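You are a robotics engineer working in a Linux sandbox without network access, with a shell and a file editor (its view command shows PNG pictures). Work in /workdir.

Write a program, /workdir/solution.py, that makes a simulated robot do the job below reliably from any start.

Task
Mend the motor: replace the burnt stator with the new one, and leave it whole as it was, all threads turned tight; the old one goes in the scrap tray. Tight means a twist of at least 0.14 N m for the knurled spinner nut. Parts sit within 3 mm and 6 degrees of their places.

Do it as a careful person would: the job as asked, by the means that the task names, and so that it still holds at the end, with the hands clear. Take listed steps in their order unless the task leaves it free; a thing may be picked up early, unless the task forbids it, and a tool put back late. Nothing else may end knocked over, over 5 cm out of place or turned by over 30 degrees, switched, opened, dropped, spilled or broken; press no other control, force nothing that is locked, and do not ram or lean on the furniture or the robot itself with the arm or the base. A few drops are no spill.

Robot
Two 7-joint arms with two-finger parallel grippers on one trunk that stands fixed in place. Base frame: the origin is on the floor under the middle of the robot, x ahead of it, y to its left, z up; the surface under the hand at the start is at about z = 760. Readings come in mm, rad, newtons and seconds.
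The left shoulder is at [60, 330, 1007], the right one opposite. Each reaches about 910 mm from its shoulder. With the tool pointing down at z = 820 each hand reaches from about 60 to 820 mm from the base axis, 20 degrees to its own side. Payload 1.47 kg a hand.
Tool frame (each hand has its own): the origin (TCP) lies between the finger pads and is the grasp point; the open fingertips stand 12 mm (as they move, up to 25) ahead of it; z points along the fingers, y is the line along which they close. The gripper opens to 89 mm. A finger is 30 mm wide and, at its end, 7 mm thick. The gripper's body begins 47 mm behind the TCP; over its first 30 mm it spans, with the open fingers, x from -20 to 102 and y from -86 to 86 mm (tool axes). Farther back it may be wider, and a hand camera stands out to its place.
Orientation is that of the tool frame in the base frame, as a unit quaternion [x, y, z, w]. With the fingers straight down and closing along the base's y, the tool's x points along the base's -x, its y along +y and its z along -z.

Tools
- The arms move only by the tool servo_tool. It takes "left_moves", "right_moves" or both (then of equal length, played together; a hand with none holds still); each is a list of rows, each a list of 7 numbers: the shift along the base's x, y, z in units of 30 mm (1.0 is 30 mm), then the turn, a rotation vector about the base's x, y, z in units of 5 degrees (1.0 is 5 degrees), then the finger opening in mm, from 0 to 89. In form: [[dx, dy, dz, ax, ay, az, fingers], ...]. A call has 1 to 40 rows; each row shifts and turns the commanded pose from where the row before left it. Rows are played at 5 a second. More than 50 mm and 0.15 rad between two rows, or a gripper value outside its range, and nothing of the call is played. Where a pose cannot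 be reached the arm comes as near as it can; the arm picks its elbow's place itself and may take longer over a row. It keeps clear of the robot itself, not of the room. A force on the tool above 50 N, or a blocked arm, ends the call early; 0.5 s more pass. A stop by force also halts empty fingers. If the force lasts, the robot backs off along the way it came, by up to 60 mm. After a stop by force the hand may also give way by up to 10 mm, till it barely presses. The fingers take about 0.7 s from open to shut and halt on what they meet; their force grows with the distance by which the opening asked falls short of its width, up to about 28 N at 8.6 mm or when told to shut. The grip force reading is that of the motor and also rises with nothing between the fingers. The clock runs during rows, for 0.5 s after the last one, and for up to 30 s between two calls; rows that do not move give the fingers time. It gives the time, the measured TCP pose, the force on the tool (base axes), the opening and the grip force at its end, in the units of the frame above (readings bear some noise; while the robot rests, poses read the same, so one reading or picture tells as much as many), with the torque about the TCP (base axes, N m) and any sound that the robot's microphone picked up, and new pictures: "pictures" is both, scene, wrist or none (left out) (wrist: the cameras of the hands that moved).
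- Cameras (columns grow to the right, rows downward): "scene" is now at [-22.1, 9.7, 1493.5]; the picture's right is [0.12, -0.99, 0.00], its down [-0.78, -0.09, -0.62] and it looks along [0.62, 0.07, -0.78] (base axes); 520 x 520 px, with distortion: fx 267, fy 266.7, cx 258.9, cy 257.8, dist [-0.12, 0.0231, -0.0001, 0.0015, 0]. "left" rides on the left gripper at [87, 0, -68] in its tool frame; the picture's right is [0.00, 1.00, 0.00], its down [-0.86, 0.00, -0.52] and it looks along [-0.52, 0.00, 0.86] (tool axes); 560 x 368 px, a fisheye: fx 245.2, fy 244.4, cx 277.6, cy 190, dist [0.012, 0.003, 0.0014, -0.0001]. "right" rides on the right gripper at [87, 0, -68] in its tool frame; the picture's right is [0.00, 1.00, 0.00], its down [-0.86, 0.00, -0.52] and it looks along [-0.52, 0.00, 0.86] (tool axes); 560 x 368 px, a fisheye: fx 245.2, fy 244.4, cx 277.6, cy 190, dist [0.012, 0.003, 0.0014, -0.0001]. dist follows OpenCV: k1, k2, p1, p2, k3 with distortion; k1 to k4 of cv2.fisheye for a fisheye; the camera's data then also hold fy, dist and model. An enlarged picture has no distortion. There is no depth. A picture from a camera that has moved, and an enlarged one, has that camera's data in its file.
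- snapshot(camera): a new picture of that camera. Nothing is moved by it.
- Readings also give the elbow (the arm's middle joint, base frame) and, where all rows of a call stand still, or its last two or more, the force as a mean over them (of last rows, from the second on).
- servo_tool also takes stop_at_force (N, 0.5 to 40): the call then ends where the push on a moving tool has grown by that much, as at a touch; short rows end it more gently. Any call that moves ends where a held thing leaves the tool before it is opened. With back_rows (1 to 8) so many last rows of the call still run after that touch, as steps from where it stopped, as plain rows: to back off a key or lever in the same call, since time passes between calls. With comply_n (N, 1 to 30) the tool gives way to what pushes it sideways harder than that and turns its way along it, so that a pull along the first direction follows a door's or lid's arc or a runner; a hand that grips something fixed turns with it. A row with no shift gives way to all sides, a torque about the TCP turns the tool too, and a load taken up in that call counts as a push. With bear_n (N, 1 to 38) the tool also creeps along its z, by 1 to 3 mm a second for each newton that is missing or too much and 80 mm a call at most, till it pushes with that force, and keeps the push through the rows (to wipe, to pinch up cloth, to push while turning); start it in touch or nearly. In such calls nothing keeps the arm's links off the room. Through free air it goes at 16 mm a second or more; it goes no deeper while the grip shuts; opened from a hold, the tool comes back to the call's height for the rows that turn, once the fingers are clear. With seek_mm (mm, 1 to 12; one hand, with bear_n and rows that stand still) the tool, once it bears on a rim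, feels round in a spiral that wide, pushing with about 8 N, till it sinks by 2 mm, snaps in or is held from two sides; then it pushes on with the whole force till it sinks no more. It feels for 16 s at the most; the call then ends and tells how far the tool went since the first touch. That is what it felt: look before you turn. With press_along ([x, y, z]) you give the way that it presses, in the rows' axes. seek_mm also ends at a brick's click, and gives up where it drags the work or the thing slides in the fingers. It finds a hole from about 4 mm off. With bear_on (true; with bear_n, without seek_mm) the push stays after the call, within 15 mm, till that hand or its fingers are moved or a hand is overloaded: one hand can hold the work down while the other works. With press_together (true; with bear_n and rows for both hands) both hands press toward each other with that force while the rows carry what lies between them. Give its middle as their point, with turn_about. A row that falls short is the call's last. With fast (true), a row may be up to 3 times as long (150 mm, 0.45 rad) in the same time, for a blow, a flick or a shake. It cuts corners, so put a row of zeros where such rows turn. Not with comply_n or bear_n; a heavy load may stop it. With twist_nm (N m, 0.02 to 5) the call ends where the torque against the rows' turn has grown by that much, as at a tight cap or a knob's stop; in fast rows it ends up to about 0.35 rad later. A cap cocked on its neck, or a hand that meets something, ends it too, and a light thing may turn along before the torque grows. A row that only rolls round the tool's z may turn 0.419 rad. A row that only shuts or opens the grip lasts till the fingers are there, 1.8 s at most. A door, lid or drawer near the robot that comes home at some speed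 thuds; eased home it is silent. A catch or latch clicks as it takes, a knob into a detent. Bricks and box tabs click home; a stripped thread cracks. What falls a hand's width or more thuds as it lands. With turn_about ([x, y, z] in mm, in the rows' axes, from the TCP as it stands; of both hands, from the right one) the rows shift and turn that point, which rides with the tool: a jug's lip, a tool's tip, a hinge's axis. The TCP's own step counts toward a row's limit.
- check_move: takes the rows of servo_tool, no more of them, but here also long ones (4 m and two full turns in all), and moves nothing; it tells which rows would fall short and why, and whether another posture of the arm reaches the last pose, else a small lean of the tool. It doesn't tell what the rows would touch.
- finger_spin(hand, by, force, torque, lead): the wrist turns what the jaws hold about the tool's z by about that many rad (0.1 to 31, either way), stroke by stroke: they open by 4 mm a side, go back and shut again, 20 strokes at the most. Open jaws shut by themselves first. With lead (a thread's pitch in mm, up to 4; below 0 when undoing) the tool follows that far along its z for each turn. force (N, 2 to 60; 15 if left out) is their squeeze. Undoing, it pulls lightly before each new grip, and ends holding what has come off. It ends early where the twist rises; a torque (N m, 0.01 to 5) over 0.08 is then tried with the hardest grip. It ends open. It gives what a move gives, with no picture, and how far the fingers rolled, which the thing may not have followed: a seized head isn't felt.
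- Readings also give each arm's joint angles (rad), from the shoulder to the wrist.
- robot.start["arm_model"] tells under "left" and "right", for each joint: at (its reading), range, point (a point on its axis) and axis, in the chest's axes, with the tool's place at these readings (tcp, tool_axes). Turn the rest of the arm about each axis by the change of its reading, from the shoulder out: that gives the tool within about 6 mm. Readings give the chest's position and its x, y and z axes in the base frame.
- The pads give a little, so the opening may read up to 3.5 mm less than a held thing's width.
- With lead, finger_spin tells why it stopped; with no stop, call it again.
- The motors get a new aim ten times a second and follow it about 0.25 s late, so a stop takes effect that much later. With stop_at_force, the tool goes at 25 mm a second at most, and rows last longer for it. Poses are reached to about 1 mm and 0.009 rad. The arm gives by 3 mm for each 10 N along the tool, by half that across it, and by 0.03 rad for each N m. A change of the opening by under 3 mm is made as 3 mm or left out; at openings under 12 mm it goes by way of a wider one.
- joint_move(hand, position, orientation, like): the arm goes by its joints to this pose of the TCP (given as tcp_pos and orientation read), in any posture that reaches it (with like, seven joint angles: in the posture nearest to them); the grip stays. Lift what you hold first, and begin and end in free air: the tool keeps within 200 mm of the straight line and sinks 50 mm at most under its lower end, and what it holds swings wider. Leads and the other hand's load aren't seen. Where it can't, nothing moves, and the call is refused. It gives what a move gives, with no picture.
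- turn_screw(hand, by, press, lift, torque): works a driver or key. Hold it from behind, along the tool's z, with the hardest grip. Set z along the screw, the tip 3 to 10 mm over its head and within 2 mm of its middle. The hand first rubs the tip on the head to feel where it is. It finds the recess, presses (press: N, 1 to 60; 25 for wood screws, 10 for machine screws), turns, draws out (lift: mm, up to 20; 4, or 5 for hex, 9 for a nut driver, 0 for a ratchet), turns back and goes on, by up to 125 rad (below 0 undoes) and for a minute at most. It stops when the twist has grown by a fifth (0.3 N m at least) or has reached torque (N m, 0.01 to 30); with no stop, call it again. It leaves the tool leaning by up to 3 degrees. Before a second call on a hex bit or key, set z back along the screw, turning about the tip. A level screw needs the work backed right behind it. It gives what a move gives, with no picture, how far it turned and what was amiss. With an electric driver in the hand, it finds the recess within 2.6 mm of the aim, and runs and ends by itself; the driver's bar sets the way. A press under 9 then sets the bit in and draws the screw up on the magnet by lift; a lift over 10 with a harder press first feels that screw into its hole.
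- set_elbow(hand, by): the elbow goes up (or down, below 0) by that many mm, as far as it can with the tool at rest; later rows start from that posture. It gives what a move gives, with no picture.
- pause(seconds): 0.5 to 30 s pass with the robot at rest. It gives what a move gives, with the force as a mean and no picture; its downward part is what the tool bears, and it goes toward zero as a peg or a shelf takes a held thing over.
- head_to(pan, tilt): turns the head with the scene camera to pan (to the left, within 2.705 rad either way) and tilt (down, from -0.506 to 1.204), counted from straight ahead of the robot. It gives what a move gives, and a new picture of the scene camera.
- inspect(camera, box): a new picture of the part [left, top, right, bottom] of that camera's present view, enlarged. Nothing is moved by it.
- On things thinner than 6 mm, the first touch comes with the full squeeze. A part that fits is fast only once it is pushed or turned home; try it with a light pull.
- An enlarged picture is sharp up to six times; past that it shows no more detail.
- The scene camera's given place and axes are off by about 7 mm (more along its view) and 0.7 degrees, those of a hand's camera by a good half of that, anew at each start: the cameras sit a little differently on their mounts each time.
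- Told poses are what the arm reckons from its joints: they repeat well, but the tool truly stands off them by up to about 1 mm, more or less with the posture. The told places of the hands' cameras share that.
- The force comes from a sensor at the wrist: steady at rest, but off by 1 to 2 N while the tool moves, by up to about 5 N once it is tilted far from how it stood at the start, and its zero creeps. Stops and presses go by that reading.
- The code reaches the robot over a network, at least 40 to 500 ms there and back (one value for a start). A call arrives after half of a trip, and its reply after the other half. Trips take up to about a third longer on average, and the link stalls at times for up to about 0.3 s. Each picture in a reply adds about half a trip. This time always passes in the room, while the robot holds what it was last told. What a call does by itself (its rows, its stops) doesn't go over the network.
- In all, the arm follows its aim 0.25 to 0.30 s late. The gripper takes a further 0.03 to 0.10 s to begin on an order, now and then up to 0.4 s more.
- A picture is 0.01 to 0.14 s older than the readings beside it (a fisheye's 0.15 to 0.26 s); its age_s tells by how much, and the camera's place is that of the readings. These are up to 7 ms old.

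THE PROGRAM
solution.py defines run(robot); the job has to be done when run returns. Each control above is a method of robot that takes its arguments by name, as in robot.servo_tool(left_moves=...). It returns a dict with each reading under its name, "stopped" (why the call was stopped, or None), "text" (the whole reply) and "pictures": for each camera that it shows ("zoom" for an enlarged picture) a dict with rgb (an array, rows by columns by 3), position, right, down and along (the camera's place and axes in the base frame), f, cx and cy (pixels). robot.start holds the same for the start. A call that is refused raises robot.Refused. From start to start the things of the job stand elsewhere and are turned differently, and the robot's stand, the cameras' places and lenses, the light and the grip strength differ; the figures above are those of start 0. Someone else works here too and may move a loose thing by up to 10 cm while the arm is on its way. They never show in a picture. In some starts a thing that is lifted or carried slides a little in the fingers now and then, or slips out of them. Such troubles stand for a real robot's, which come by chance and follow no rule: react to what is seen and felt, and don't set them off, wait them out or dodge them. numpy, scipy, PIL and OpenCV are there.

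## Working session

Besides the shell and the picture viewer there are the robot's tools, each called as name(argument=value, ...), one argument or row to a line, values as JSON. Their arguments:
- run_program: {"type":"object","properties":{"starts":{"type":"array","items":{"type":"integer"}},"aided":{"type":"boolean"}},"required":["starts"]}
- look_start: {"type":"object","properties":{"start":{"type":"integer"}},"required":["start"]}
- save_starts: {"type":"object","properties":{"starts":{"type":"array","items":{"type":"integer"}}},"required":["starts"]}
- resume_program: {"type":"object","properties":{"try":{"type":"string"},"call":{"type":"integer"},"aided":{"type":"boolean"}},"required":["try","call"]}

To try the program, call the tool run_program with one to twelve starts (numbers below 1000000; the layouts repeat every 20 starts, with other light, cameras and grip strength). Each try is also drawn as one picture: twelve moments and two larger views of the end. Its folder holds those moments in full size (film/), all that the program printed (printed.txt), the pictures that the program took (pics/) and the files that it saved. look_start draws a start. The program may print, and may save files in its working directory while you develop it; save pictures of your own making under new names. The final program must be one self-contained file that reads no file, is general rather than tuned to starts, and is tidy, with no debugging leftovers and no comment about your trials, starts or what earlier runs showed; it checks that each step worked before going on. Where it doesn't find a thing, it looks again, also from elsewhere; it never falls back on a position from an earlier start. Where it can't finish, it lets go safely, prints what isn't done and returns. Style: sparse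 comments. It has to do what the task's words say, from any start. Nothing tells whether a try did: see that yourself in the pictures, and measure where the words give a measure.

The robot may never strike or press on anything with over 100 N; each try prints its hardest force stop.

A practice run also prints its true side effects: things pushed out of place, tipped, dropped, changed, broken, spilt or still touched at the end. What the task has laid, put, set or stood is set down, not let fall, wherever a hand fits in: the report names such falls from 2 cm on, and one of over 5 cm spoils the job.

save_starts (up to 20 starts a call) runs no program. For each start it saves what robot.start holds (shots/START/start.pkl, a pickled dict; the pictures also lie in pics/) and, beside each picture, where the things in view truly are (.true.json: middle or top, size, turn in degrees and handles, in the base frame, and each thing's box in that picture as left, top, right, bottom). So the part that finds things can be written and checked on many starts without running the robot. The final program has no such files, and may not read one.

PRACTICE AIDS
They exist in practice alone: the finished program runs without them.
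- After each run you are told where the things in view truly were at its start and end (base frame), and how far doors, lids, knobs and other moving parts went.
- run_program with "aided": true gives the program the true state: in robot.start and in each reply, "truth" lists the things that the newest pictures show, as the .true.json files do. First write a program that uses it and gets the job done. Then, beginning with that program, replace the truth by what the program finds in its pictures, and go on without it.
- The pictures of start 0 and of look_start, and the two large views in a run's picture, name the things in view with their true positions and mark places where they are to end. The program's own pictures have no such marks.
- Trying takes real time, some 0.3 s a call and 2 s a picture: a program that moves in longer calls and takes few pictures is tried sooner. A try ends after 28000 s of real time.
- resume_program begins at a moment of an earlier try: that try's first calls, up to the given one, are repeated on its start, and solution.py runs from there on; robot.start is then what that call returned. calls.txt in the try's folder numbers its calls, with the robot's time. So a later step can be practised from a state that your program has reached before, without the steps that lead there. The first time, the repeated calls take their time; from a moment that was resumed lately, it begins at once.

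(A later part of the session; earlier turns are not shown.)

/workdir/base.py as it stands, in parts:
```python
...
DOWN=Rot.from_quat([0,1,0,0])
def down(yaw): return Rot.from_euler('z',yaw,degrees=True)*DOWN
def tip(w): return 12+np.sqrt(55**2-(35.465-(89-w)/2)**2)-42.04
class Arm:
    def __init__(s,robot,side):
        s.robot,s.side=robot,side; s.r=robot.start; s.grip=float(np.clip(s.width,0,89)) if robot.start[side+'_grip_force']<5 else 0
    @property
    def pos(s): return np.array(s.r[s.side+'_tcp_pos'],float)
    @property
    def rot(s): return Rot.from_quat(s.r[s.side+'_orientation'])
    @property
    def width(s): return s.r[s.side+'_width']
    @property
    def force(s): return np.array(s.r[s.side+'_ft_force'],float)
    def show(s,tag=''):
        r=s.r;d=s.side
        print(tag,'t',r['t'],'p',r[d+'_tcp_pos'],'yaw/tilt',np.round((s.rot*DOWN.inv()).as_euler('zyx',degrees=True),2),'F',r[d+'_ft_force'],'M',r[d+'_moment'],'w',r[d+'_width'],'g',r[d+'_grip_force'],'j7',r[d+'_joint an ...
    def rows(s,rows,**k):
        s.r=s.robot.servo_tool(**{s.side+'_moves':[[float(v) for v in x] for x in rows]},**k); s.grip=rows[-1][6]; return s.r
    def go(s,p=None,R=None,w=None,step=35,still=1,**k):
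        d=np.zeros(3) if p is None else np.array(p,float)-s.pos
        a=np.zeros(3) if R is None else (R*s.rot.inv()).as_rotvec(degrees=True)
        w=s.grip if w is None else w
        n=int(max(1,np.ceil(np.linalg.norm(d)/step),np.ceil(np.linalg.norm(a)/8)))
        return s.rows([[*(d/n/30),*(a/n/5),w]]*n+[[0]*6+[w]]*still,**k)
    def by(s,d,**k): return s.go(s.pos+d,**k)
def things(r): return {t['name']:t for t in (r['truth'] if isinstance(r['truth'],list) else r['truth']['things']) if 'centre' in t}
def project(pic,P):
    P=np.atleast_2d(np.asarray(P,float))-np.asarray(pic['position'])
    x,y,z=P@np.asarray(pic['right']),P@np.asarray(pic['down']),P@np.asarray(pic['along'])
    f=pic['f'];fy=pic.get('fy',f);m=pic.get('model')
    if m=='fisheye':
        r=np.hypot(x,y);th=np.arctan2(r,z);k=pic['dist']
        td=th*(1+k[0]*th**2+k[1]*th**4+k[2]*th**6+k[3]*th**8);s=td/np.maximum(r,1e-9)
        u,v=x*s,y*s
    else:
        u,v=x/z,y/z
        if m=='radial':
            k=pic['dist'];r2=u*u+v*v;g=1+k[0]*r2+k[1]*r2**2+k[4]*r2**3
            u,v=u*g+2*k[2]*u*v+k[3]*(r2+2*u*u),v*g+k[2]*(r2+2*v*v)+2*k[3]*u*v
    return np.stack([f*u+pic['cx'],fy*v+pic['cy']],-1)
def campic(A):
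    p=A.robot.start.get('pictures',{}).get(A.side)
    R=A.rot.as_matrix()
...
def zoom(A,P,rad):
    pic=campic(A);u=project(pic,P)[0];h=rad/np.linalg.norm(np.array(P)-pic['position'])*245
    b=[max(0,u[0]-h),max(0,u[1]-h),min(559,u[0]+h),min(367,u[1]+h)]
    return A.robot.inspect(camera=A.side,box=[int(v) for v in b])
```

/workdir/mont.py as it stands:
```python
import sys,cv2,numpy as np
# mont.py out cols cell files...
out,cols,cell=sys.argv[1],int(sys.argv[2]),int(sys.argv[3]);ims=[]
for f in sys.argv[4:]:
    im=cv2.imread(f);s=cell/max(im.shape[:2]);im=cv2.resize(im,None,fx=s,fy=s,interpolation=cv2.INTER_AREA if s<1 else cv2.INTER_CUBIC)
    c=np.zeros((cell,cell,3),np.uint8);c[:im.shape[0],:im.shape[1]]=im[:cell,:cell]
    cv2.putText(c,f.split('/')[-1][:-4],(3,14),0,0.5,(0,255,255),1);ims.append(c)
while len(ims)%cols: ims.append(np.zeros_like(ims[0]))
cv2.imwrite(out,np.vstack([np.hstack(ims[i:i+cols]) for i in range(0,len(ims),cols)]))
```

View /workdir/runs/005_start0/pics/049_zoom.png

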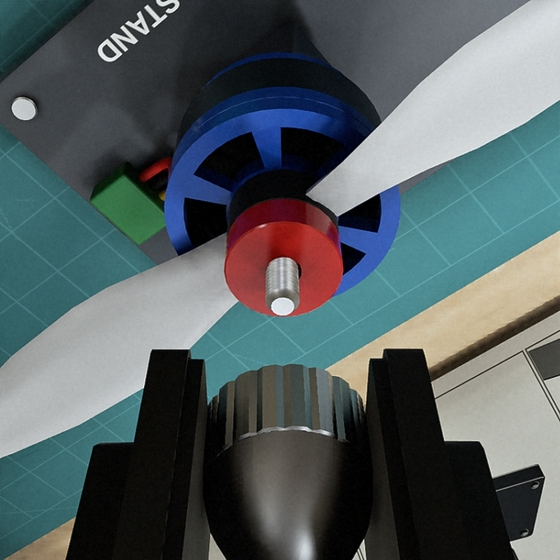

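```bash
cd /workdir; ls -la --time-style=full-iso runs/00[345]* | grep -v "^total"; ls -la --time-style=full-iso runs/005_start0/pics runs/005_start0/film | head -30
```

```text
runs/003_start0:
drwxr-xr-x 4 agent agent   4096 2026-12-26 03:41:53.357812717 +0000 .
drwxr-xr-x 6 agent agent   4096 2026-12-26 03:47:56.517825990 +0000 ..
-rw-r--r-- 1 agent agent     80 1970-01-01 00:00:00.000000000 +0000 calls.txt
drwxr-xr-x 2 agent agent   4096 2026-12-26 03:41:53.349812716 +0000 film
-rw-r--r-- 1 agent agent 818677 1970-01-01 00:00:00.000000000 +0000 film.png
drwxr-xr-x 2 agent agent   4096 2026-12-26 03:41:47.734203388 +0000 pics
-rw-r--r-- 1 agent agent    305 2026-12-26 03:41:47.741812511 +0000 printed.txt
-rw-r--r-- 1 agent agent    450 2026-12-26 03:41:43.245645425 +0000 solution.py

runs/004_start0:
drwxr-xr-x 4 agent agent    4096 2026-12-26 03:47:00.657823948 +0000 .
drwxr-xr-x 6 agent agent    4096 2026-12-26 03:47:56.517825990 +0000 ..
-rw-r--r-- 1 agent agent     607 1970-01-01 00:00:00.000000000 +0000 calls.txt
drwxr-xr-x 2 agent agent    4096 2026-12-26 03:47:00.637823947 +0000 film
-rw-r--r-- 1 agent agent 1109397 1970-01-01 00:00:00.000000000 +0000 film.png
drwxr-xr-x 2 agent agent    4096 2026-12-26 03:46:44.058206045 +0000 pics
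-rw-r--r-- 1 agent agent    9324 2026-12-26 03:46:44.065823342 +0000 printed.txt
-rw-r--r-- 1 agent agent    3850 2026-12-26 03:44:25.725982611 +0000 solution.py

runs/005_start0:
drwxr-xr-x 4 agent agent    4096 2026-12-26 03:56:07.881843949 +0000 .
drwxr-xr-x 6 agent agent    4096 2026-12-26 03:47:56.517825990 +0000 ..
-rw-r--r-- 1 agent agent     758 1970-01-01 00:00:00.000000000 +0000 calls.txt
drwxr-xr-x 2 agent agent    4096 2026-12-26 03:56:07.869843948 +0000 film
-rw-r--r-- 1 agent agent 1205515 1970-01-01 00:00:00.000000000 +0000 film.png
drwxr-xr-x 2 agent agent    4096 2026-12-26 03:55:42.197870170 +0000 pics
-rw-r--r-- 1 agent agent    1555 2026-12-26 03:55:41.012173830 +0000 printed.txt
-rw-r--r-- 1 agent agent    3618 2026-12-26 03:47:56.527683656 +0000 solution.py
runs/005_start0/film:
total 2404
drwxr-xr-x 2 agent agent   4096 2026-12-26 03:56:07.869843948 +0000 .
drwxr-xr-x 4 agent agent   4096 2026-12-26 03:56:07.881843949 +0000 ..
-rw-r--r-- 1 agent agent 213160 1970-01-01 00:00:00.000000000 +0000 00_0s.png
-rw-r--r-- 1 agent agent 200991 1970-01-01 00:00:00.000000000 +0000 01_5s.png
-rw-r--r-- 1 agent agent 201267 1970-01-01 00:00:00.000000000 +0000 02_11s.png
-rw-r--r-- 1 agent agent 200867 1970-01-01 00:00:00.000000000 +0000 03_16s.png
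-rw-r--r-- 1 agent agent 200685 1970-01-01 00:00:00.000000000 +0000 04_22s.png
-rw-r--r-- 1 agent agent 200851 1970-01-01 00:00:00.000000000 +0000 05_28s.png
-rw-r--r-- 1 agent agent 200668 1970-01-01 00:00:00.000000000 +0000 06_39s.png
-rw-r--r-- 1 agent agent 198504 1970-01-01 00:00:00.000000000 +0000 07_77s.png
-rw-r--r-- 1 agent agent 199436 1970-01-01 00:00:00.000000000 +0000 08_139s.png
-rw-r--r-- 1 agent agent 200228 1970-01-01 00:00:00.000000000 +0000 09_213s.png
-rw-r--r-- 1 agent agent 200273 1970-01-01 00:00:00.000000000 +0000 10_231s.png
-rw-r--r-- 1 agent agent 211065 1970-01-01 00:00:00.000000000 +0000 11_233s.png

runs/005_start0/pics:
total 1488
drwxr-xr-x 2 agent agent   4096 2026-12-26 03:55:42.197870170 +0000 .
drwxr-xr-x 4 agent agent   4096 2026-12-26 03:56:07.881843949 +0000 ..
-rw-r--r-- 1 agent agent    269 1970-01-01 00:00:00.000000000 +0000 041_left.json
-rw-r--r-- 1 agent agent 338268 1970-01-01 00:00:00.000000000 +0000 041_left.png
-rw-r--r-- 1 agent agent    270 1970-01-01 00:00:00.000000000 +0000 044_left.json
-rw-r--r-- 1 agent agent 343023 1970-01-01 00:00:00.000000000 +0000 044_left.png
-rw-r--r-- 1 agent agent    269 1970-01-01 00:00:00.000000000 +0000 047_left.json
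-rw-r--r-- 1 agent agent 345113 1970-01-01 00:00:00.000000000 +0000 047_left.png
-rw-r--r-- 1 agent agent    195 1970-01-01 00:00:00.000000000 +0000 049_zoom.json
-rw-r--r-- 1 agent agent 463294 1970-01-01 00:00:00.000000000 +0000 049_zoom.png
```

```bash
cd /workdir; python3 - <<'E'
s=open('base.py').read()
a=s.index('class Arm:');b=s.index('def things')
new='''class Arm:
    def __init__(s,robot,side):
        s.robot,s.side=robot,side; s.r=robot.start; s.grip=float(np.clip(s.width,0,89)) if robot.start[side+'_grip_force']<5 else 0
        s.sync()
    def sync(s): s.p,s.R=s.pos,s.rot
    @property
    def pos(s): return np.array(s.r[s.side+'_tcp_pos'],float)
    @property
    def rot(s): return Rot.from_quat(s.r[s.side+'_orientation'])
    @property
    def width(s): return s.r[s.side+'_width']
    @property
    def j7(s): return s.r[s.side+'_joint angles'][6]
    @property
    def force(s): return np.array(s.r[s.side+'_ft_force'],float)
    def show(s,tag=''):
        r=s.r;d=s.side;np.set_printoptions(suppress=True)
        print(tag,'t',r['t'],'p',r[d+'_tcp_pos'],'err',np.round(s.pos-s.p,1),'ypr',np.round((s.rot*DOWN.inv()).as_euler('zyx',degrees=True),1),'F',r[d+'_ft_force'],'M',r[d+'_moment'],'w',r[d+'_width'],'g',r[d+'_grip_force'],'j7',s.j7,(r['stopped'] or '')[:110],r.get('sound',''))
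    def rows(s,rows,**k):
        rows=np.array(rows,float)
        s.r=s.robot.servo_tool(**{s.side+'_moves':rows.tolist()},**k); s.grip=rows[-1][6]
        for x in rows: s.p=s.p+x[:3]*30; s.R=Rot.from_rotvec(x[3:6]*5,degrees=True)*s.R
        if s.r['stopped']:
            u=rows[0,:3]
            if np.linalg.norm(u)>1e-3:
                u=u/np.linalg.norm(u); s.p=s.p+u*((s.pos-s.p)@u)
            if np.abs(rows[:,3:6]).sum()>1: s.R=s.rot
        return s.r
    def leg(s,d,a=(0,0,0),w=None,step=45):
        d=np.array(d,float);a=np.array(a,float);w=s.grip if w is None else w
        roll=np.linalg.norm(d)<1e-6 and np.linalg.norm(a[:2])<1e-6
        n=int(max(1,np.ceil(np.linalg.norm(d)/step),np.ceil(np.linalg.norm(a)/(23 if roll else 8.4))))
        return [[*(d/n/30),*(a/n/5),w]]*n
    def go(s,p=None,R=None,w=None,step=45,still=0,**k):
        d=np.zeros(3) if p is None else np.array(p,float)-s.p
        a=np.zeros(3) if R is None else (R*s.R.inv()).as_rotvec(degrees=True)
        w=s.grip if w is None else w
        return s.rows(s.leg(d,a,w,step)+[[0]*6+[w]]*still,**k)
    def by(s,d,**k): return s.go(s.p+d,**k)
'''
open('base.py','w').write(s[:a]+new+s[b:])
E
cat > e.py <<'E'
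import time
def tr(r,names):
    T=things(r)
    print('   TRUTH',[(n,T[n]['centre'],T[n].get('yaw'),T[n].get('tilt')) for n in T if any(k in n for k in names)])
def roll(L,deg,dz=0,w=None):
    n=int(np.ceil(abs(deg)/23.5));w=L.grip if w is None else w
    return [[0,0,0,0,0,deg/n/5,w]]*n
def run(robot):
    L=Arm(robot,'left'); T=things(robot.start); c=np.array(T['thrust stand']['centre'])[:2]
    L.go([*c,950],down(90),36);L.show('over')
    L.rows(roll(L,-np.degrees(L.j7+2.85)));L.show('wound')
    L.go([*c,889.5]);L.show('at')
    for i in range(9):
        L.go(w=0);L.show('grip')
        L.by([0,0,2.0]);L.show('pull')
        L.rows(roll(L,np.degrees(2.85-L.j7)));L.show('turned')
        if L.force[2]>-1.5 and i>2:
            L.by([0,0,2]);L.show('test')
            if L.force[2]>-2: break
            L.by([0,0,-2])
        L.rows([[0,0,-1.1/30,0,0,0,34]]+roll(L,-np.degrees(L.j7+2.85),w=34));L.show('back')
    tr(robot.snapshot(camera='left'),['nut','prop'])
    L.go([*c,908],step=8)
    L.go(R=down(270));L.show('270')
    tr(zoom(L,[*c,875],35),['nut'])
E
cat base.py e.py > solution.py
```

```text
(no output)
```

run_program(
  starts=[0],
  aided=true,
)

```text
start 0: the program ran to its end; ended at 71 s after 35 calls; force stops 0; side effects: motor nut is still touched; picture: runs/006_start0/film.png
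truly, at the start (base frame, mm): new stator middle [460.0, 29.0, 777.0], turned -173.0 degrees; motor bell middle [557.0, 146.0, 831.0], turned -90.0 degrees; long carbon propeller middle [557.0, 146.0, 849.0], turned -90.0 degrees; red drive washer middle [557.0, 146.0, 859.0], turned -90.0 degrees; knurled spinner nut middle [557.0, 146.0, 877.0], turned -90.0 degrees; scrap tray top [577.0, -116.0, 773.0], turned -90.0 degrees; scrap tray middle [577.0, -116.0, 781.0], turned -90.0 degrees; lid middle [734.0, -105.0, 866.0], turned -90.0 degrees; propeller tub middle [734.0, -105.0, 814.0], turned -90.0 degrees; thrust stand middle [557.0, 146.0, 821.0], turned -90.0 degrees; teal kit board middle [557.0, 146.0, 764.0], turned -90.0 degrees
truly, at the end (base frame, mm): new stator middle [460.0, 29.0, 777.0], turned -173.0 degrees; motor bell middle [557.0, 147.0, 831.0], turned -90.0 degrees; long carbon propeller middle [557.0, 147.0, 849.0], turned -90.0 degrees; red drive washer middle [557.0, 147.0, 859.0], turned -90.0 degrees; knurled spinner nut middle [557.0, 147.0, 896.0], turned -133.0 degrees; burnt stator middle [557.0, 146.0, 828.0], turned -90.0 degrees; scrap tray top [577.0, -116.0, 773.0], turned -90.0 degrees; thrust stand middle [557.0, 146.0, 821.0], turned -90.0 degrees; teal kit board middle [557.0, 146.0, 764.0], turned -90.0 degrees; motor leaflet middle [775.0, 146.0, 875.0], turned -90.0 degrees; scrap tray middle [577.0, -116.0, 781.0], turned -90.0 degrees; lid middle [734.0, -105.0, 866.0], turned -90.0 degrees; remote's PHOTO button middle [750.0, 371.0, 793.0], slid to -0.0 (shut 0.0, open 2.0); propeller tub middle [734.0, -105.0, 814.0], turned -90.0 degrees; remote's COMPASS button middle [747.0, 399.0, 793.0], slid to -0.0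 (shut 0.0, open 2.0); yaw stick middle [795.0, 375.0, 810.0], turned to -0.0 degrees (shut 0.0, open 25.0)
truly, parts that move: yaw stick turns from 0 (shut) to 25 (open) degrees: -0 at the start, -0 to -0 on the way, -0 at the end; remote's MOTORS button slides from 0 (shut) to 2 (open) mm: -0 at the start, -0 to -0 on the way, -0 at the end; remote's POWER button slides from 0 (shut) to 2 (open) mm: -0 at the start, -0 to -0 on the way, -0 at the end; remote's PHOTO button slides from 0 (shut) to 2 (open) mm: -0 at the start, -0 to -0 on the way, -0 at the end; remote's COMPASS button slides from 0 (shut) to 2 (open) mm: -0 at the start, -0 to -0 on the way, -0 at the end
, -2.7, -2.1] M [-0.08, -0.06, 0.0] w 23.2 g 27.4 j7 -2.56  
turned t 39.0 p [556.2, 145.3, 894.0] err [-0.8 -0.7 -0.2] ypr [-34.4  -0.2  -0.2] F [0.0, -0.4, -3.3] M [0.02, 0.03, -0.03] w 23.2 g 27.9 j7 2.574  
back t 42.8 p [556.8, 145.3, 893.6] err [-0.2 -0.7  0.5] ypr [14.8 -0.2  0. ] F [0.2, -0.3, 0.2] M [0.04, 0.03, 0.0] w 33.5 g 0.0 j7 -2.569  
grip t 44.2 p [556.9, 145.5, 893.9] err [-0.1 -0.5  0.8] ypr [14.8 -0.2 -0.1] F [1.5, -2.7, 0.2] M [0.03, 0.04, -0.02] w 24.0 g 27.4 j7 -2.571  
pull t 45.1 p [556.9, 145.4, 893.9] err [-0.1 -0.6 -1.2] ypr [14.8 -0.2  0. ] F [1.3, -1.6, -1.9] M [0.0, -0.01, -0.01] w 24.0 g 27.6 j7 -2.569  
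turned t 48.6 p [557.1, 144.9, 894.8] err [ 0.1 -1.1 -0.3] ypr [-34.6  -0.   -0.3] F [0.5, -2.5, -3.6] M [-0.01, 0.08, -0.01] w 24.0 g 27.6 j7 2.574  
back t 52.3 p [557.2, 145.6, 894.2] err [ 0.2 -0.4  0.2] ypr [14.3 -0.1  0.1] F [0.3, -0.1, 0.3] M [0.02, 0.05, 0.0] w 34.0 g 0.0 j7 -2.576  
grip t 53.4 p [557.1, 145.3, 894.2] err [ 0.1 -0.7  0.2] ypr [14.4 -0.2  0. ] F [0.6, -1.0, 0.3] M [-0.01, 0.03, -0.02] w 23.5 g 27.8 j7 -2.574  
pull t 54.3 p [557.1, 145.3, 894.2] err [ 0.1 -0.7 -1.8] ypr [14.4 -0.2  0. ] F [1.9, -1.0, -4.3] M [-0.06, 0.0, -0.02] w 23.5 g 27.5 j7 -2.573  
turned t 57.8 p [556.9, 144.7, 895.1] err [-0.1 -1.3 -0.9] ypr [-34.6  -0.2  -0.2] F [0.7, -2.2, -7.0] M [-0.05, 0.04, -0.01] w 23.5 g 27.5 j7 2.583  
back t 61.5 p [557.0, 145.9, 895.6] err [ 0.  -0.1  0.7] ypr [14.   0.1 -0. ] F [0.4, -0.3, 0.0] M [0.03, 0.04, 0.0] w 33.5 g 0.0 j7 -2.581  
grip t 62.6 p [556.5, 145.4, 894.8] err [-0.5 -0.6 -0.1] ypr [14.   0.1 -0.1] F [0.5, -2.7, 0.0] M [0.02, 0.03, 0.02] w 23.5 g 27.7 j7 -2.58  
pull t 63.5 p [556.5, 145.4, 894.9] err [-0.5 -0.6 -2. ] ypr [14.1  0.1 -0. ] F [1.8, -2.4, -2.9] M [0.06, -0.03, -0.01] w 23.5 g 28.0 j7 -2.578  
turned t 67.1 p [557.6, 146.3, 899.3] err [0.6 0.3 2.4] ypr [-35.1  -0.3  -0.1] F [0.7, 0.6, 2.4] M [0.04, -0.01, -0.01] w 23.2 g 27.7 j7 2.583  
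test t 68.0 p [556.4, 145.6, 899.2] err [-0.6 -0.4  0.3] ypr [-35.3  -0.2  -0.2] F [0.1, 0.1, -0.2] M [-0.01, 0.01, 0.0] w 23.2 g 27.3 j7 2.583  
   TRUTH [('long carbon propeller', [557.0, 147.0, 849.0], -90.0, 0), ('knurled spinner nut', [557.0, 147.0, 887.0], -78.0, 0), ('propeller tub', [734.0, -105.0, 814.0], -90.0, 0)]
270 t 70.7 p [556.9, 145.6, 908.8] err [-0.1 -0.4  0.8] ypr [-90.2   0.   -0. ] F [-0.1, -0.1, 0.0] M [0.03, -0.02, 0.0] w 23.2 g 27.4 j7 1.716  
   TRUTH [('knurled spinner nut', [557.0, 147.0, 896.0], -133.0, 0)]
```

```bash
cd /workdir; d=$(ls -d runs/* | tail -1); cut -c1-300 $d/printed.txt; tail -3 $d/calls.txt
```

```text
over t 2.9 p [557.1, 145.6, 950.5] err [ 0.1 -0.4  0.5] ypr [90.2  0.1 -0.2] F [0.3, -0.2, 0.2] M [0.03, 0.03, 0.0] w 35.9 g 0.0 j7 -1.278  
wound t 4.3 p [556.8, 145.6, 951.0] err [-0.2 -0.4  1. ] ypr [-0.3  0.  -0.1] F [0.4, -0.2, -0.1] M [0.03, 0.04, 0.01] w 35.9 g 0.0 j7 -2.82  
at t 5.6 p [556.5, 146.2, 889.3] err [-0.5  0.2 -0.2] ypr [ 0.   0.1 -0. ] F [0.1, 0.1, -0.3] M [-0.01, 0.02, 0.0] w 35.9 g 0.1 j7 -2.841  
grip t 6.9 p [556.5, 145.0, 890.4] err [-0.5 -1.   0.9] ypr [-0.1  0.1 -0.2] F [-0.2, -2.6, 0.2] M [-0.03, -0.01, -0.03] w 24.0 g 27.8 j7 -2.841  
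pull t 7.8 p [556.5, 145.1, 890.4] err [-0.5 -0.9 -1.1] ypr [ 0.   0.1 -0.2] F [1.4, -2.9, -1.9] M [-0.06, -0.02, -0.02] w 24.0 g 28.0 j7 -2.841  
turned t 11.3 p [555.4, 145.7, 891.4] err [-1.6 -0.3 -0.1] ypr [-33.7   0.1   0. ] F [-3.6, 1.3, -1.4] M [0.03, -0.01, -0.01] w 23.2 g 27.8 j7 2.559  
back t 15.0 p [556.9, 145.2, 891.2] err [-0.1 -0.8  0.8] ypr [15.6 -0.1 -0.2] F [-0.1, -0.1, -0.1] M [0.02, -0.02, 0.0] w 33.5 g 0.1 j7 -2.573  
grip t 16.1 p [556.9, 145.1, 891.2] err [-0.1 -0.9  0.8] ypr [15.9 -0.1 -0.2] F [0.3, -0.5, 0.1] M [-0.02, 0.01, 0.02] w 23.5 g 27.7 j7 -2.571  
pull t 17.0 p [556.9, 145.2, 891.2] err [-0.1 -0.8 -1.2] ypr [15.9 -0.1 -0.2] F [2.6, -2.3, -4.0] M [-0.06, -0.05, 0.02] w 23.5 g 28.4 j7 -2.571  
turned t 20.5 p [556.9, 145.1, 891.8] err [-0.1 -0.9 -0.6] ypr [-33.1  -0.   -0.3] F [0.5, -2.5, -4.7] M [-0.07, 0.02, -0.01] w 23.5 g 27.7 j7 2.573  
back t 24.2 p [556.5, 145.7, 892.0] err [-0.5 -0.3  0.7] ypr [15.7 -0.1  0. ] F [-0.1, -0.3, -0.2] M [0.06, -0.03, -0.01] w 33.5 g 0.1 j7 -2.564  
grip t 25.3 p [556.2, 144.9, 892.0] err [-0.8 -1.1  0.7] ypr [15.7 -0.1 -0.1] F [0.8, -2.8, 0.0] M [0.01, 0.01, -0.03] w 24.0 g 27.9 j7 -2.564  
pull t 26.2 p [556.2, 145.0, 892.0] err [-0.8 -1.  -1.3] ypr [15.7 -0.1 -0.1] F [2.4, -3.3, -3.6] M [-0.04, -0.05, -0.03] w 24.0 g 27.9 j7 -2.564  
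turned t 29.7 p [556.1, 145.4, 892.6] err [-0.9 -0.6 -0.7] ypr [-33.6   0.   -0.1] F [0.3, -1.1, -3.4] M [-0.1, 0.02, -0.01] w 24.0 g 28.2 j7 2.569  
back t 33.4 p [555.9, 145.7, 893.1] err [-1.1 -0.3  0.9] ypr [15.6  0.1  0.1] F [0.0, 0.0, 0.2] M [0.01, 0.0, -0.01] w 34.0 g 0.1 j7 -2.56  
grip t 34.7 p [556.5, 145.0, 893.4] err [-0.5 -1.   1.2] ypr [15.7  0.1 -0. ] F [1.0, -1.6, 0.1] M [-0.04, -0.03, -0.02] w 23.2 g 27.7 j7 -2.559  
pull t 35.6 p [556.5, 145.1, 893.4] err [-0.5 -0.9 -0.8] ypr [15.7  0.1 -0. ] F [2.0, -2.7, -2.1] M [-0.08, -0.06, 0.0] w 23.2 g 27.4 j7 -2.56  
turned t 39.0 p [556.2, 145.3, 894.0] err [-0.8 -0.7 -0.2] ypr [-34.4  -0.2  -0.2] F [0.0, -0.4, -3.3] M [0.02, 0.03, -0.03] w 23.2 g 27.9 j7 2.574  
back t 42.8 p [556.8, 145.3, 893.6] err [-0.2 -0.7  0.5] ypr [14.8 -0.2  0. ] F [0.2, -0.3, 0.2] M [0.04, 0.03, 0.0] w 33.5 g 0.0 j7 -2.569  
grip t 44.2 p [556.9, 145.5, 893.9] err [-0.1 -0.5  0.8] ypr [14.8 -0.2 -0.1] F [1.5, -2.7, 0.2] M [0.03, 0.04, -0.02] w 24.0 g 27.4 j7 -2.571  
pull t 45.1 p [556.9, 145.4, 893.9] err [-0.1 -0.6 -1.2] ypr [14.8 -0.2  0. ] F [1.3, -1.6, -1.9] M [0.0, -0.01, -0.01] w 24.0 g 27.6 j7 -2.569  
turned t 48.6 p [557.1, 144.9, 894.8] err [ 0.1 -1.1 -0.3] ypr [-34.6  -0.   -0.3] F [0.5, -2.5, -3.6] M [-0.01, 0.08, -0.01] w 24.0 g 27.6 j7 2.574  
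back t 52.3 p [557.2, 145.6, 894.2] err [ 0.2 -0.4  0.2] ypr [14.3 -0.1  0.1] F [0.3, -0.1, 0.3] M [0.02, 0.05, 0.0] w 34.0 g 0.0 j7 -2.576  
grip t 53.4 p [557.1, 145.3, 894.2] err [ 0.1 -0.7  0.2] ypr [14.4 -0.2  0. ] F [0.6, -1.0, 0.3] M [-0.01, 0.03, -0.02] w 23.5 g 27.8 j7 -2.574  
pull t 54.3 p [557.1, 145.3, 894.2] err [ 0.1 -0.7 -1.8] ypr [14.4 -0.2  0. ] F [1.9, -1.0, -4.3] M [-0.06, 0.0, -0.02] w 23.5 g 27.5 j7 -2.573  
turned t 57.8 p [556.9, 144.7, 895.1] err [-0.1 -1.3 -0.9] ypr [-34.6  -0.2  -0.2] F [0.7, -2.2, -7.0] M [-0.05, 0.04, -0.01] w 23.5 g 27.5 j7 2.583  
back t 61.5 p [557.0, 145.9, 895.6] err [ 0.  -0.1  0.7] ypr [14.   0.1 -0. ] F [0.4, -0.3, 0.0] M [0.03, 0.04, 0.0] w 33.5 g 0.0 j7 -2.581  
grip t 62.6 p [556.5, 145.4, 894.8] err [-0.5 -0.6 -0.1] ypr [14.   0.1 -0.1] F [0.5, -2.7, 0.0] M [0.02, 0.03, 0.02] w 23.5 g 27.7 j7 -2.58  
pull t 63.5 p [556.5, 145.4, 894.9] err [-0.5 -0.6 -2. ] ypr [14.1  0.1 -0. ] F [1.8, -2.4, -2.9] M [0.06, -0.03, -0.01] w 23.5 g 28.0 j7 -2.578  
turned t 67.1 p [557.6, 146.3, 899.3] err [0.6 0.3 2.4] ypr [-35.1  -0.3  -0.1] F [0.7, 0.6, 2.4] M [0.04, -0.01, -0.01] w 23.2 g 27.7 j7 2.583  
test t 68.0 p [556.4, 145.6, 899.2] err [-0.6 -0.4  0.3] ypr [-35.3  -0.2  -0.2] F [0.1, 0.1, -0.2] M [-0.01, 0.01, 0.0] w 23.2 g 27.3 j7 2.583  
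   TRUTH [('long carbon propeller', [557.0, 147.0, 849.0], -90.0, 0), ('knurled spinner nut', [557.0, 147.0, 887.0], -78.0, 0), ('propeller tub', [734.0, -105.0, 814.0], -90.0, 0)]
270 t 70.7 p [556.9, 145.6, 908.8] err [-0.1 -0.4  0.8] ypr [-90.2   0.   -0. ] F [-0.1, -0.1, 0.0] M [0.03, -0.02, 0.0] w 23.2 g 27.4 j7 1.716  
   TRUTH [('knurled spinner nut', [557.0, 147.0, 896.0], -133.0, 0)]
33 69.3 s servo_tool
34 70.7 s servo_tool
35 70.8 s inspect
```

```bash
cd /workdir; cat > e.py <<'E'
def tr(r,names):
    T=things(r)
    print('   TRUTH',[(n,T[n]['centre'],T[n].get('yaw'),T[n].get('tilt')) for n in T if any(k in n for k in names)])
N=['nut','carbon','washer','bell','stator','stand']
def park(L,xy,below,w):
    L.go([*xy,L.p[2]])
    L.go([*xy,769+below+5]);L.show('low')
    tr(zoom(L,L.p-[0,0,20],40),N)
    L.by([0,0,-8],step=2,stop_at_force=3);L.show('set')
    L.go(w=w)
    L.by([0,0,35])
    tr(zoom(L,[*xy,775],40),N)
    L.go([*xy,915])
def run(robot):
    L=Arm(robot,'left'); c=np.array([557,146.]);L.R=down(270)
    park(L,c+[-55,150],26,40)
    for name,foot,gz,w,xy in (('washer',855,856,22,(-55,210)),('prop',844,845.5,22,(50,215)),('bell',819,828,48,(-45,275)),('stator',820,823,41,(20,-260))):
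        L.go([*c,915],w=w+16)
        tr(zoom(L,[*c,foot+10],45),N)
        z=gz+tip(w)
        L.go([*c,z]);L.show(name+' at')
        L.go(w=0);L.show('grip')
        zoom(L,[*c,foot+10],40)
        for i in range(3):
            L.by([0,0,3],step=1.5);L.show('pull')
        L.go([*c,z+880-foot],step=8);L.show('off')
        tr(zoom(L,[*c,875],45),N)
        if name!='stator': park(L,c+xy,z-foot,w+16)
    L.by([0,-60,0],pictures='wrist')
    zoom(L,[*c,840],45)
E
cat base.py e.py > solution.py
```

```text
(no output)
```

resume_program(
  try="006_start0",
  call=35,
  aided=true,
)

```text
start 0: the program ran to its end; ended at 146 s after 74 calls; force stops 0; side effects: motor burnt is still touched; picture: runs/007_start0/film.png
truly, at the start (base frame, mm): new stator middle [460.0, 29.0, 777.0], turned -173.0 degrees; motor bell middle [557.0, 146.0, 831.0], turned -90.0 degrees; long carbon propeller middle [557.0, 146.0, 849.0], turned -90.0 degrees; red drive washer middle [557.0, 146.0, 859.0], turned -90.0 degrees; knurled spinner nut middle [557.0, 146.0, 877.0], turned -90.0 degrees; scrap tray top [577.0, -116.0, 773.0], turned -90.0 degrees; scrap tray middle [577.0, -116.0, 781.0], turned -90.0 degrees; lid middle [734.0, -105.0, 866.0], turned -90.0 degrees; propeller tub middle [734.0, -105.0, 814.0], turned -90.0 degrees; thrust stand middle [557.0, 146.0, 821.0], turned -90.0 degrees; teal kit board middle [557.0, 146.0, 764.0], turned -90.0 degrees
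truly, at the end (base frame, mm): new stator middle [460.0, 29.0, 777.0], turned -173.0 degrees; motor bell middle [512.0, 420.0, 781.0], turned -91.0 degrees; long carbon propeller middle [607.0, 361.0, 774.0], turned -90.0 degrees; red drive washer middle [503.0, 355.0, 773.0], turned -94.0 degrees; knurled spinner nut middle [502.0, 297.0, 783.0], turned -133.0 degrees; burnt stator middle [557.0, 86.0, 888.0], turned -91.0 degrees; scrap tray top [577.0, -116.0, 773.0], turned -90.0 degrees; thrust stand middle [557.0, 146.0, 821.0], turned -90.0 degrees; teal kit board middle [557.0, 146.0, 764.0], turned -90.0 degrees; motor leaflet middle [775.0, 146.0, 875.0], turned -90.0 degrees; scrap tray middle [577.0, -116.0, 781.0], turned -90.0 degrees; lid middle [734.0, -105.0, 866.0], turned -90.0 degrees; propeller tub middle [734.0, -105.0, 814.0], turned -90.0 degrees; rear left drone arm middle [897.0, -50.0, 787.0], turned to 52.0 degrees (shut 0.0, open 52.0); green drone middle [934.0, 29.0, 783.0], turned 108.0 degrees; mug middle [840.0, -222.0, 807.0], turned 0.0 degrees
truly, parts that move: yaw stick turns from 0 (shut) to 25 (open) degrees: -0 at the start, -0 to -0 on the way, -0 at the end; remote's MOTORS button slides from 0 (shut) to 2 (open) mm: -0 at the start, -0 to -0 on the way, -0 at the end; remote's POWER button slides from 0 (shut) to 2 (open) mm: -0 at the start, -0 to -0 on the way, -0 at the end; throttle stick turns from 0 (shut) to 25 (open) degrees: -0 at the start, -0 to -0 on the way, -0 at the end; rear left drone arm turns from 0 (shut) to 52 (open) degrees: 52 at the start, 52 to 52 on the way, 52 at the end
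[512.0, 421.0, 786.0], -91.0, 1), ('long carbon propeller', [607.0, 361.0, 774.0], -90.0, 0), ('red drive washer', [503.0, 355.0, 773.0], -94.0, 0), ('knurled spinner nut', [502.0, 297.0, 783.0], -133.0, 0), ('thrust stand', [557.0, 146.0, 821.0], -90.0, 0)]
set t 130.7 p [512.5, 420.4, 801.2] err [ 0.5 -0.6  0. ] ypr [-89.8   0.   -0. ] F [0.1, 0.0, 0.3] M [-0.01, 0.06, 0.0] w 48.1 g 28.0 j7 1.019 stopped in row 4 (left hand): the force on the tool changed by as much as was asked; the commanded pose now li 
   TRUTH [('new stator', [460.0, 29.0, 777.0], -173.0, 0), ('motor bell', [512.0, 420.0, 781.0], -91.0, 0), ('long carbon propeller', [607.0, 361.0, 774.0], -90.0, 0), ('red drive washer', [503.0, 355.0, 773.0], -94.0, 0), ('knurled spinner nut', [502.0, 297.0, 783.0], -133.0, 0), ('thrust stand', [557.0, 146.0, 821.0], -90.0, 0)]
   TRUTH [('new stator', [460.0, 29.0, 777.0], -173.0, 0), ('motor bell', [512.0, 420.0, 781.0], -91.0, 0), ('long carbon propeller', [607.0, 361.0, 774.0], -90.0, 0), ('red drive washer', [503.0, 355.0, 773.0], -94.0, 0), ('knurled spinner nut', [502.0, 297.0, 783.0], -133.0, 0), ('burnt stator', [557.0, 146.0, 828.0], -90.0, 0), ('thrust stand', [557.0, 146.0, 821.0], -90.0, 0)]
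stator at t 137.6 p [557.2, 146.2, 846.6] err [ 0.2  0.2 -0.2] ypr [-89.8   0.2  -0. ] F [0.2, 0.1, 0.3] M [-0.01, 0.02, 0.0] w 57.2 g 0.1 j7 1.635  
grip t 139.2 p [556.9, 146.0, 846.8] err [-0.1  0.   0. ] ypr [-89.8   0.2  -0. ] F [0.2, 0.1, 0.3] M [-0.01, 0.04, 0.0] w 40.8 g 27.8 j7 1.635  
pull t 140.5 p [556.8, 145.9, 849.3] err [-0.2 -0.1 -0.5] ypr [-89.8   0.2  -0. ] F [-1.4, 0.6, 0.3] M [0.01, 0.07, 0.0] w 40.8 g 27.6 j7 1.639  
pull t 141.6 p [556.9, 145.9, 852.2] err [-0.1 -0.1 -0.6] ypr [-89.8   0.2  -0. ] F [-0.5, 0.4, -0.4] M [-0.01, 0.03, 0.0] w 40.8 g 27.5 j7 1.642  
pull t 142.7 p [556.7, 145.6, 855.2] err [-0.3 -0.4 -0.6] ypr [-89.8   0.2  -0. ] F [-0.5, 1.3, -0.5] M [0.02, 0.05, -0.01] w 40.8 g 27.8 j7 1.648  
off t 144.8 p [556.9, 144.8, 907.0] err [-0.1 -1.2  0.2] ypr [-89.9   0.2  -0. ] F [0.3, 0.0, -0.7] M [0.0, 0.04, -0.01] w 40.8 g 27.2 j7 1.691  
   TRUTH [('new stator', [460.0, 29.0, 777.0], -173.0, 0), ('motor bell', [512.0, 420.0, 781.0], -91.0, 0), ('long carbon propeller', [607.0, 361.0, 774.0], -90.0, 0), ('red drive washer', [503.0, 355.0, 773.0], -94.0, 0), ('knurled spinner nut', [502.0, 297.0, 783.0], -133.0, 0), ('burnt stator', [557.0, 145.0, 888.0], -91.0, 0), ('thrust stand', [557.0, 146.0, 821.0], -90.0, 0)]
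```

```bash
cd /workdir; d=$(ls -d runs/* | tail -1); cut -c1-400 $d/printed.txt | sed 's/knurled spinner //;s/long carbon //;s/red drive //;s/\.0//g'; tail -3 $d/calls.txt; python3 mont.py tmp/m.png 5 400 $(ls $d/pics/*.png)
```

```text
low t 73.7 p [501.8, 296.1, 799.9] err [-0.2  0.1 -0.1] ypr [-89.9   0.   -0. ] F [-0.1, -0.1, -0.1] M [0, -03, -01] w 23.2 g 27.8 j7 1.356  
   TRUTH [('new stator', [460, 29, 777], -173, 0), ('motor bell', [557, 147, 831], -90, 0), ('propeller', [557, 147, 849], -90, 0), ('washer', [557, 147, 859], -90, 0), ('nut', [502, 297, 787], -133, 0), ('thrust stand', [557, 146, 821], -90, 0)]
set t 75.5 p [501.6, 296, 795.4] err [-0.4 -0.   0. ] ypr [-90.   0.  -0.] F [0.3, -0.3, 0.1] M [01, 04, 0] w 23.2 g 28.2 j7 1.346 stopped in row 4 (left hand): the force on the tool changed by as much as was asked; the commanded pose now li 
   TRUTH [('new stator', [460, 29, 777], -173, 0), ('motor bell', [557, 147, 831], -90, 0), ('propeller', [557, 147, 849], -90, 0), ('washer', [557, 147, 859], -90, 0), ('nut', [502, 297, 783], -133, 0), ('thrust stand', [557, 146, 821], -90, 0)]
   TRUTH [('new stator', [460, 29, 777], -173, 0), ('motor bell', [557, 147, 831], -90, 0), ('propeller', [557, 147, 849], -90, 0), ('washer', [557, 147, 859], -90, 0), ('nut', [502, 297, 783], -133, 0), ('burnt stator', [557, 146, 828], -90, 0), ('thrust stand', [557, 146, 821], -90, 0)]
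washer at t 81.7 p [556.6, 145.8, 880.6] err [-0.4 -0.2 -0.3] ypr [-90.    0.2  -0. ] F [0.3, 0, 0.2] M [01, 05, -01] w 39.7 g 0 j7 1.67  
grip t 82.8 p [556.5, 145.7, 880.9] err [-0.5 -0.3 -0. ] ypr [-90.   0.  -0.] F [-0.3, 0, 0.6] M [05, 02, 0] w 21.9 g 27.9 j7 1.672  
pull t 84.1 p [556.7, 145.6, 883.9] err [-0.3 -0.4 -0. ] ypr [-90.   0.  -0.] F [0.4, 0.2, -0.1] M [-02, 05, -01] w 21.9 g 28.5 j7 1.676  
pull t 85.2 p [557, 145.7, 886.7] err [ 0.  -0.3 -0.2] ypr [-90.    0.2  -0. ] F [-1.1, -0.2, -0.1] M [01, 01, -01] w 21.9 g 27.6 j7 1.677  
pull t 86.3 p [556.9, 146, 890] err [-0.1  0.   0.1] ypr [-90.   0.  -0.] F [0, 0, -0.1] M [01, 03, -01] w 21.9 g 28.4 j7 1.681  
off t 87.6 p [556.8, 145.6, 905.8] err [-0.2 -0.4 -0.1] ypr [-90.   0.  -0.] F [0.3, 0, 0] M [01, 04, 0] w 21.9 g 27.6 j7 1.698  
   TRUTH [('new stator', [460, 29, 777], -173, 0), ('motor bell', [557, 147, 831], -90, 0), ('propeller', [557, 147, 849], -90, 0), ('washer', [557, 146, 884], -93, 1), ('nut', [502, 297, 783], -133, 0), ('burnt stator', [557, 146, 828], -90, 0), ('thrust stand', [557, 146, 821], -90, 0)]
low t 91.6 p [502.9, 355.4, 800.1] err [ 0.9 -0.6  0.2] ypr [-89.8   0.   -0. ] F [0.3, -0.1, -0.2] M [02, 03, 0] w 21.9 g 27.5 j7 1.196  
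   TRUTH [('new stator', [460, 29, 777], -173, 0), ('motor bell', [557, 147, 831], -90, 0), ('propeller', [557, 147, 849], -90, 0), ('washer', [503, 355, 778], -93, 1), ('nut', [502, 297, 783], -133, 0), ('thrust stand', [557, 146, 821], -90, 0)]
set t 93.4 p [502.9, 354.9, 794.9] err [ 0.9 -1.1  0. ] ypr [-90.   0.  -0.] F [0.3, -0.1, 0.5] M [01, 03, 01] w 21.9 g 28.1 j7 1.183 stopped in row 4 (left hand): the force on the tool changed by as much as was asked; the commanded pose now li 
   TRUTH [('new stator', [460, 29, 777], -173, 0), ('motor bell', [557, 147, 831], -90, 0), ('propeller', [557, 147, 849], -90, 0), ('washer', [503, 355, 773], -94, 0), ('nut', [502, 297, 783], -133, 0), ('thrust stand', [557, 146, 821], -90, 0)]
   TRUTH [('new stator', [460, 29, 777], -173, 0), ('motor bell', [557, 147, 831], -90, 0), ('propeller', [557, 147, 849], -90, 0), ('washer', [503, 355, 773], -94, 0), ('nut', [502, 297, 783], -133, 0), ('burnt stator', [557, 146, 828], -90, 0), ('thrust stand', [557, 146, 821], -90, 0)]
prop at t 100.3 p [557.1, 145.4, 871] err [ 0.1 -0.6  0.6] ypr [-89.8   0.2  -0. ] F [0.3, 0, -0.4] M [01, 04, -01] w 38.1 g 0.1 j7 1.651  
grip t 101.6 p [556.7, 145.4, 870.8] err [-0.3 -0.6  0.4] ypr [-90.    0.2  -0. ] F [0.1, 0.1, 0.3] M [01, 03, 0] w 21.9 g 27.7 j7 1.651  
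pull t 102.9 p [556.6, 145.5, 873.2] err [-0.4 -0.5 -0.2] ypr [-90.   0.  -0.] F [0.4, 0, -0.2] M [0, 06, -01] w 21.9 g 27.5 j7 1.655  
pull t 104 p [556.7, 145.7, 876.6] err [-0.3 -0.3  0.2] ypr [-90.   0.  -0.] F [0.1, -0.3, -0.2] M [04, 03, -01] w 21.9 g 27.7 j7 1.658  
pull t 105.1 p [556.8, 145.5, 879.7] err [-0.2 -0.5  0.3] ypr [-90.   0.  -0.] F [0.2, 0, 0] M [02, 05, -01] w 21.9 g 27.5 j7 1.662  
off t 106.6 p [556.8, 145.8, 906.8] err [-0.2 -0.2  0.4] ypr [-90.   0.  -0.] F [0.1, 0, 0] M [0, 01, -01] w 21.9 g 27.9 j7 1.691  
   TRUTH [('new stator', [460, 29, 777], -173, 0), ('motor bell', [557, 147, 831], -90, 0), ('propeller', [557, 146, 886], -90, 0), ('washer', [503, 355, 773], -94, 0), ('nut', [502, 297, 783], -133, 0), ('burnt stator', [557, 146, 828], -90, 0), ('thrust stand', [557, 146, 821], -90, 0)]
low t 109.8 p [607.4, 360.5, 801] err [ 0.4 -0.5  0.6] ypr [-90.   -0.1  -0.1] F [0.1, 0.1, -0.2] M [-01, 01, 0] w 21.9 g 27.7 j7 1.127  
   TRUTH [('new stator', [460, 29, 777], -173, 0), ('motor bell', [557, 147, 831], -90, 0), ('propeller', [607, 361, 780], -90, 0), ('washer', [503, 355, 773], -94, 0), ('nut', [502, 297, 783], -133, 0), ('thrust stand', [557, 146, 821], -90, 0)]
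set t 111.7 p [607.2, 360.4, 795.4] err [ 0.2 -0.6  0. ] ypr [-90.    0.1   0.1] F [0.1, -0.1, 0] M [01, 01, 0] w 21.9 g 28 j7 1.124 stopped in row 4 (left hand): the force on the tool changed by as much as was asked; the commanded pose now li 
   TRUTH [('new stator', [460, 29, 777], -173, 0), ('motor bell', [557, 147, 831], -90, 0), ('propeller', [607, 361, 774], -90, 0), ('washer', [503, 355, 773], -94, 0), ('nut', [502, 297, 783], -133, 0), ('thrust stand', [557, 146, 821], -90, 0)]
   TRUTH [('new stator', [460, 29, 777], -173, 0), ('motor bell', [557, 147, 831], -90, 0), ('propeller', [607, 361, 774], -90, 0), ('washer', [503, 355, 773], -94, 0), ('nut', [502, 297, 783], -133, 0), ('burnt stator', [557, 146, 828], -90, 0), ('thrust stand', [557, 146, 821], -90, 0)]
bell at t 118 p [557.1, 146.4, 851.5] err [0.1 0.4 0.6] ypr [-89.8   0.   -0. ] F [0.5, 0.3, 0.2] M [-03, 07, -01] w 64 g 0.1 j7 1.641  
grip t 119.7 p [556.9, 146.1, 850.9] err [-0.1  0.1  0. ] ypr [-89.8   0.   -0. ] F [0.3, 0, 0.2] M [-02, 04, 0] w 48.1 g 27.6 j7 1.639  
pull t 121 p [556.6, 145.6, 853.6] err [-0.4 -0.4 -0.3] ypr [-89.8   0.   -0. ] F [-0.2, 0.1, -0.7] M [03, -01, -01] w 48.1 g 27.5 j7 1.642  
pull t 122.1 p [556.9, 145.7, 855.8] err [-0.1 -0.3 -1.1] ypr [-89.8   0.2  -0. ] F [-1.3, 0.4, -0.9] M [0, 04, 0] w 48.1 g 28.2 j7 1.646  
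pull t 123.2 p [556.7, 145.7, 860.1] err [-0.3 -0.3  0.2] ypr [-89.8   0.   -0. ] F [0.2, 0, -0.7] M [0, 03, 0] w 48.1 g 27.8 j7 1.649  
off t 125.3 p [556.7, 145.7, 911.5] err [-0.3 -0.3 -0.4] ypr [-90.    0.2  -0. ] F [0.2, 0.2, -0.4] M [-02, 03, 0] w 48.1 g 27.4 j7 1.695  
   TRUTH [('new stator', [460, 29, 777], -173, 0), ('motor bell', [557, 146, 892], -91, 1), ('propeller', [607, 361, 774], -90, 0), ('washer', [503, 355, 773], -94, 0), ('nut', [502, 297, 783], -133, 0), ('burnt stator', [557, 146, 828], -90, 0), ('thrust stand', [557, 146, 821], -90, 0)]
low t 128.9 p [512.4, 421.2, 805.6] err [ 0.4  0.2 -0.3] ypr [-89.8   0.   -0. ] F [0.4, -0.3, -0.4] M [04, 05, 0] w 48.1 g 27.5 j7 126  
   TRUTH [('new stator', [460, 29, 777], -173, 0), ('motor bell', [512, 421, 786], -91, 1), ('propeller', [607, 361, 774], -90, 0), ('washer', [503, 355, 773], -94, 0), ('nut', [502, 297, 783], -133, 0), ('thrust stand', [557, 146, 821], -90, 0)]
set t 130.7 p [512.5, 420.4, 801.2] err [ 0.5 -0.6  0. ] ypr [-89.8   0.   -0. ] F [0.1, 0, 0.3] M [-01, 06, 0] w 48.1 g 28 j7 119 stopped in row 4 (left hand): the force on the tool changed by as much as was asked; the commanded pose now li 
   TRUTH [('new stator', [460, 29, 777], -173, 0), ('motor bell', [512, 420, 781], -91, 0), ('propeller', [607, 361, 774], -90, 0), ('washer', [503, 355, 773], -94, 0), ('nut', [502, 297, 783], -133, 0), ('thrust stand', [557, 146, 821], -90, 0)]
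   TRUTH [('new stator', [460, 29, 777], -173, 0), ('motor bell', [512, 420, 781], -91, 0), ('propeller', [607, 361, 774], -90, 0), ('washer', [503, 355, 773], -94, 0), ('nut', [502, 297, 783], -133, 0), ('burnt stator', [557, 146, 828], -90, 0), ('thrust stand', [557, 146, 821], -90, 0)]
stator at t 137.6 p [557.2, 146.2, 846.6] err [ 0.2  0.2 -0.2] ypr [-89.8   0.2  -0. ] F [0.2, 0.1, 0.3] M [-01, 02, 0] w 57.2 g 0.1 j7 1.635  
grip t 139.2 p [556.9, 146, 846.8] err [-0.1  0.   0. ] ypr [-89.8   0.2  -0. ] F [0.2, 0.1, 0.3] M [-01, 04, 0] w 40.8 g 27.8 j7 1.635  
pull t 140.5 p [556.8, 145.9, 849.3] err [-0.2 -0.1 -0.5] ypr [-89.8   0.2  -0. ] F [-1.4, 0.6, 0.3] M [01, 07, 0] w 40.8 g 27.6 j7 1.639  
pull t 141.6 p [556.9, 145.9, 852.2] err [-0.1 -0.1 -0.6] ypr [-89.8   0.2  -0. ] F [-0.5, 0.4, -0.4] M [-01, 03, 0] w 40.8 g 27.5 j7 1.642  
pull t 142.7 p [556.7, 145.6, 855.2] err [-0.3 -0.4 -0.6] ypr [-89.8   0.2  -0. ] F [-0.5, 1.3, -0.5] M [02, 05, -01] w 40.8 g 27.8 j7 1.648  
off t 144.8 p [556.9, 144.8, 907] err [-0.1 -1.2  0.2] ypr [-89.9   0.2  -0. ] F [0.3, 0, -0.7] M [0, 04, -01] w 40.8 g 27.2 j7 1.691  
   TRUTH [('new stator', [460, 29, 777], -173, 0), ('motor bell', [512, 420, 781], -91, 0), ('propeller', [607, 361, 774], -90, 0), ('washer', [503, 355, 773], -94, 0), ('nut', [502, 297, 783], -133, 0), ('burnt stator', [557, 145, 888], -91, 0), ('thrust stand', [557, 146, 821], -90, 0)]
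107 144.9 s inspect
108 146.1 s servo_tool
109 146.3 s inspect
```

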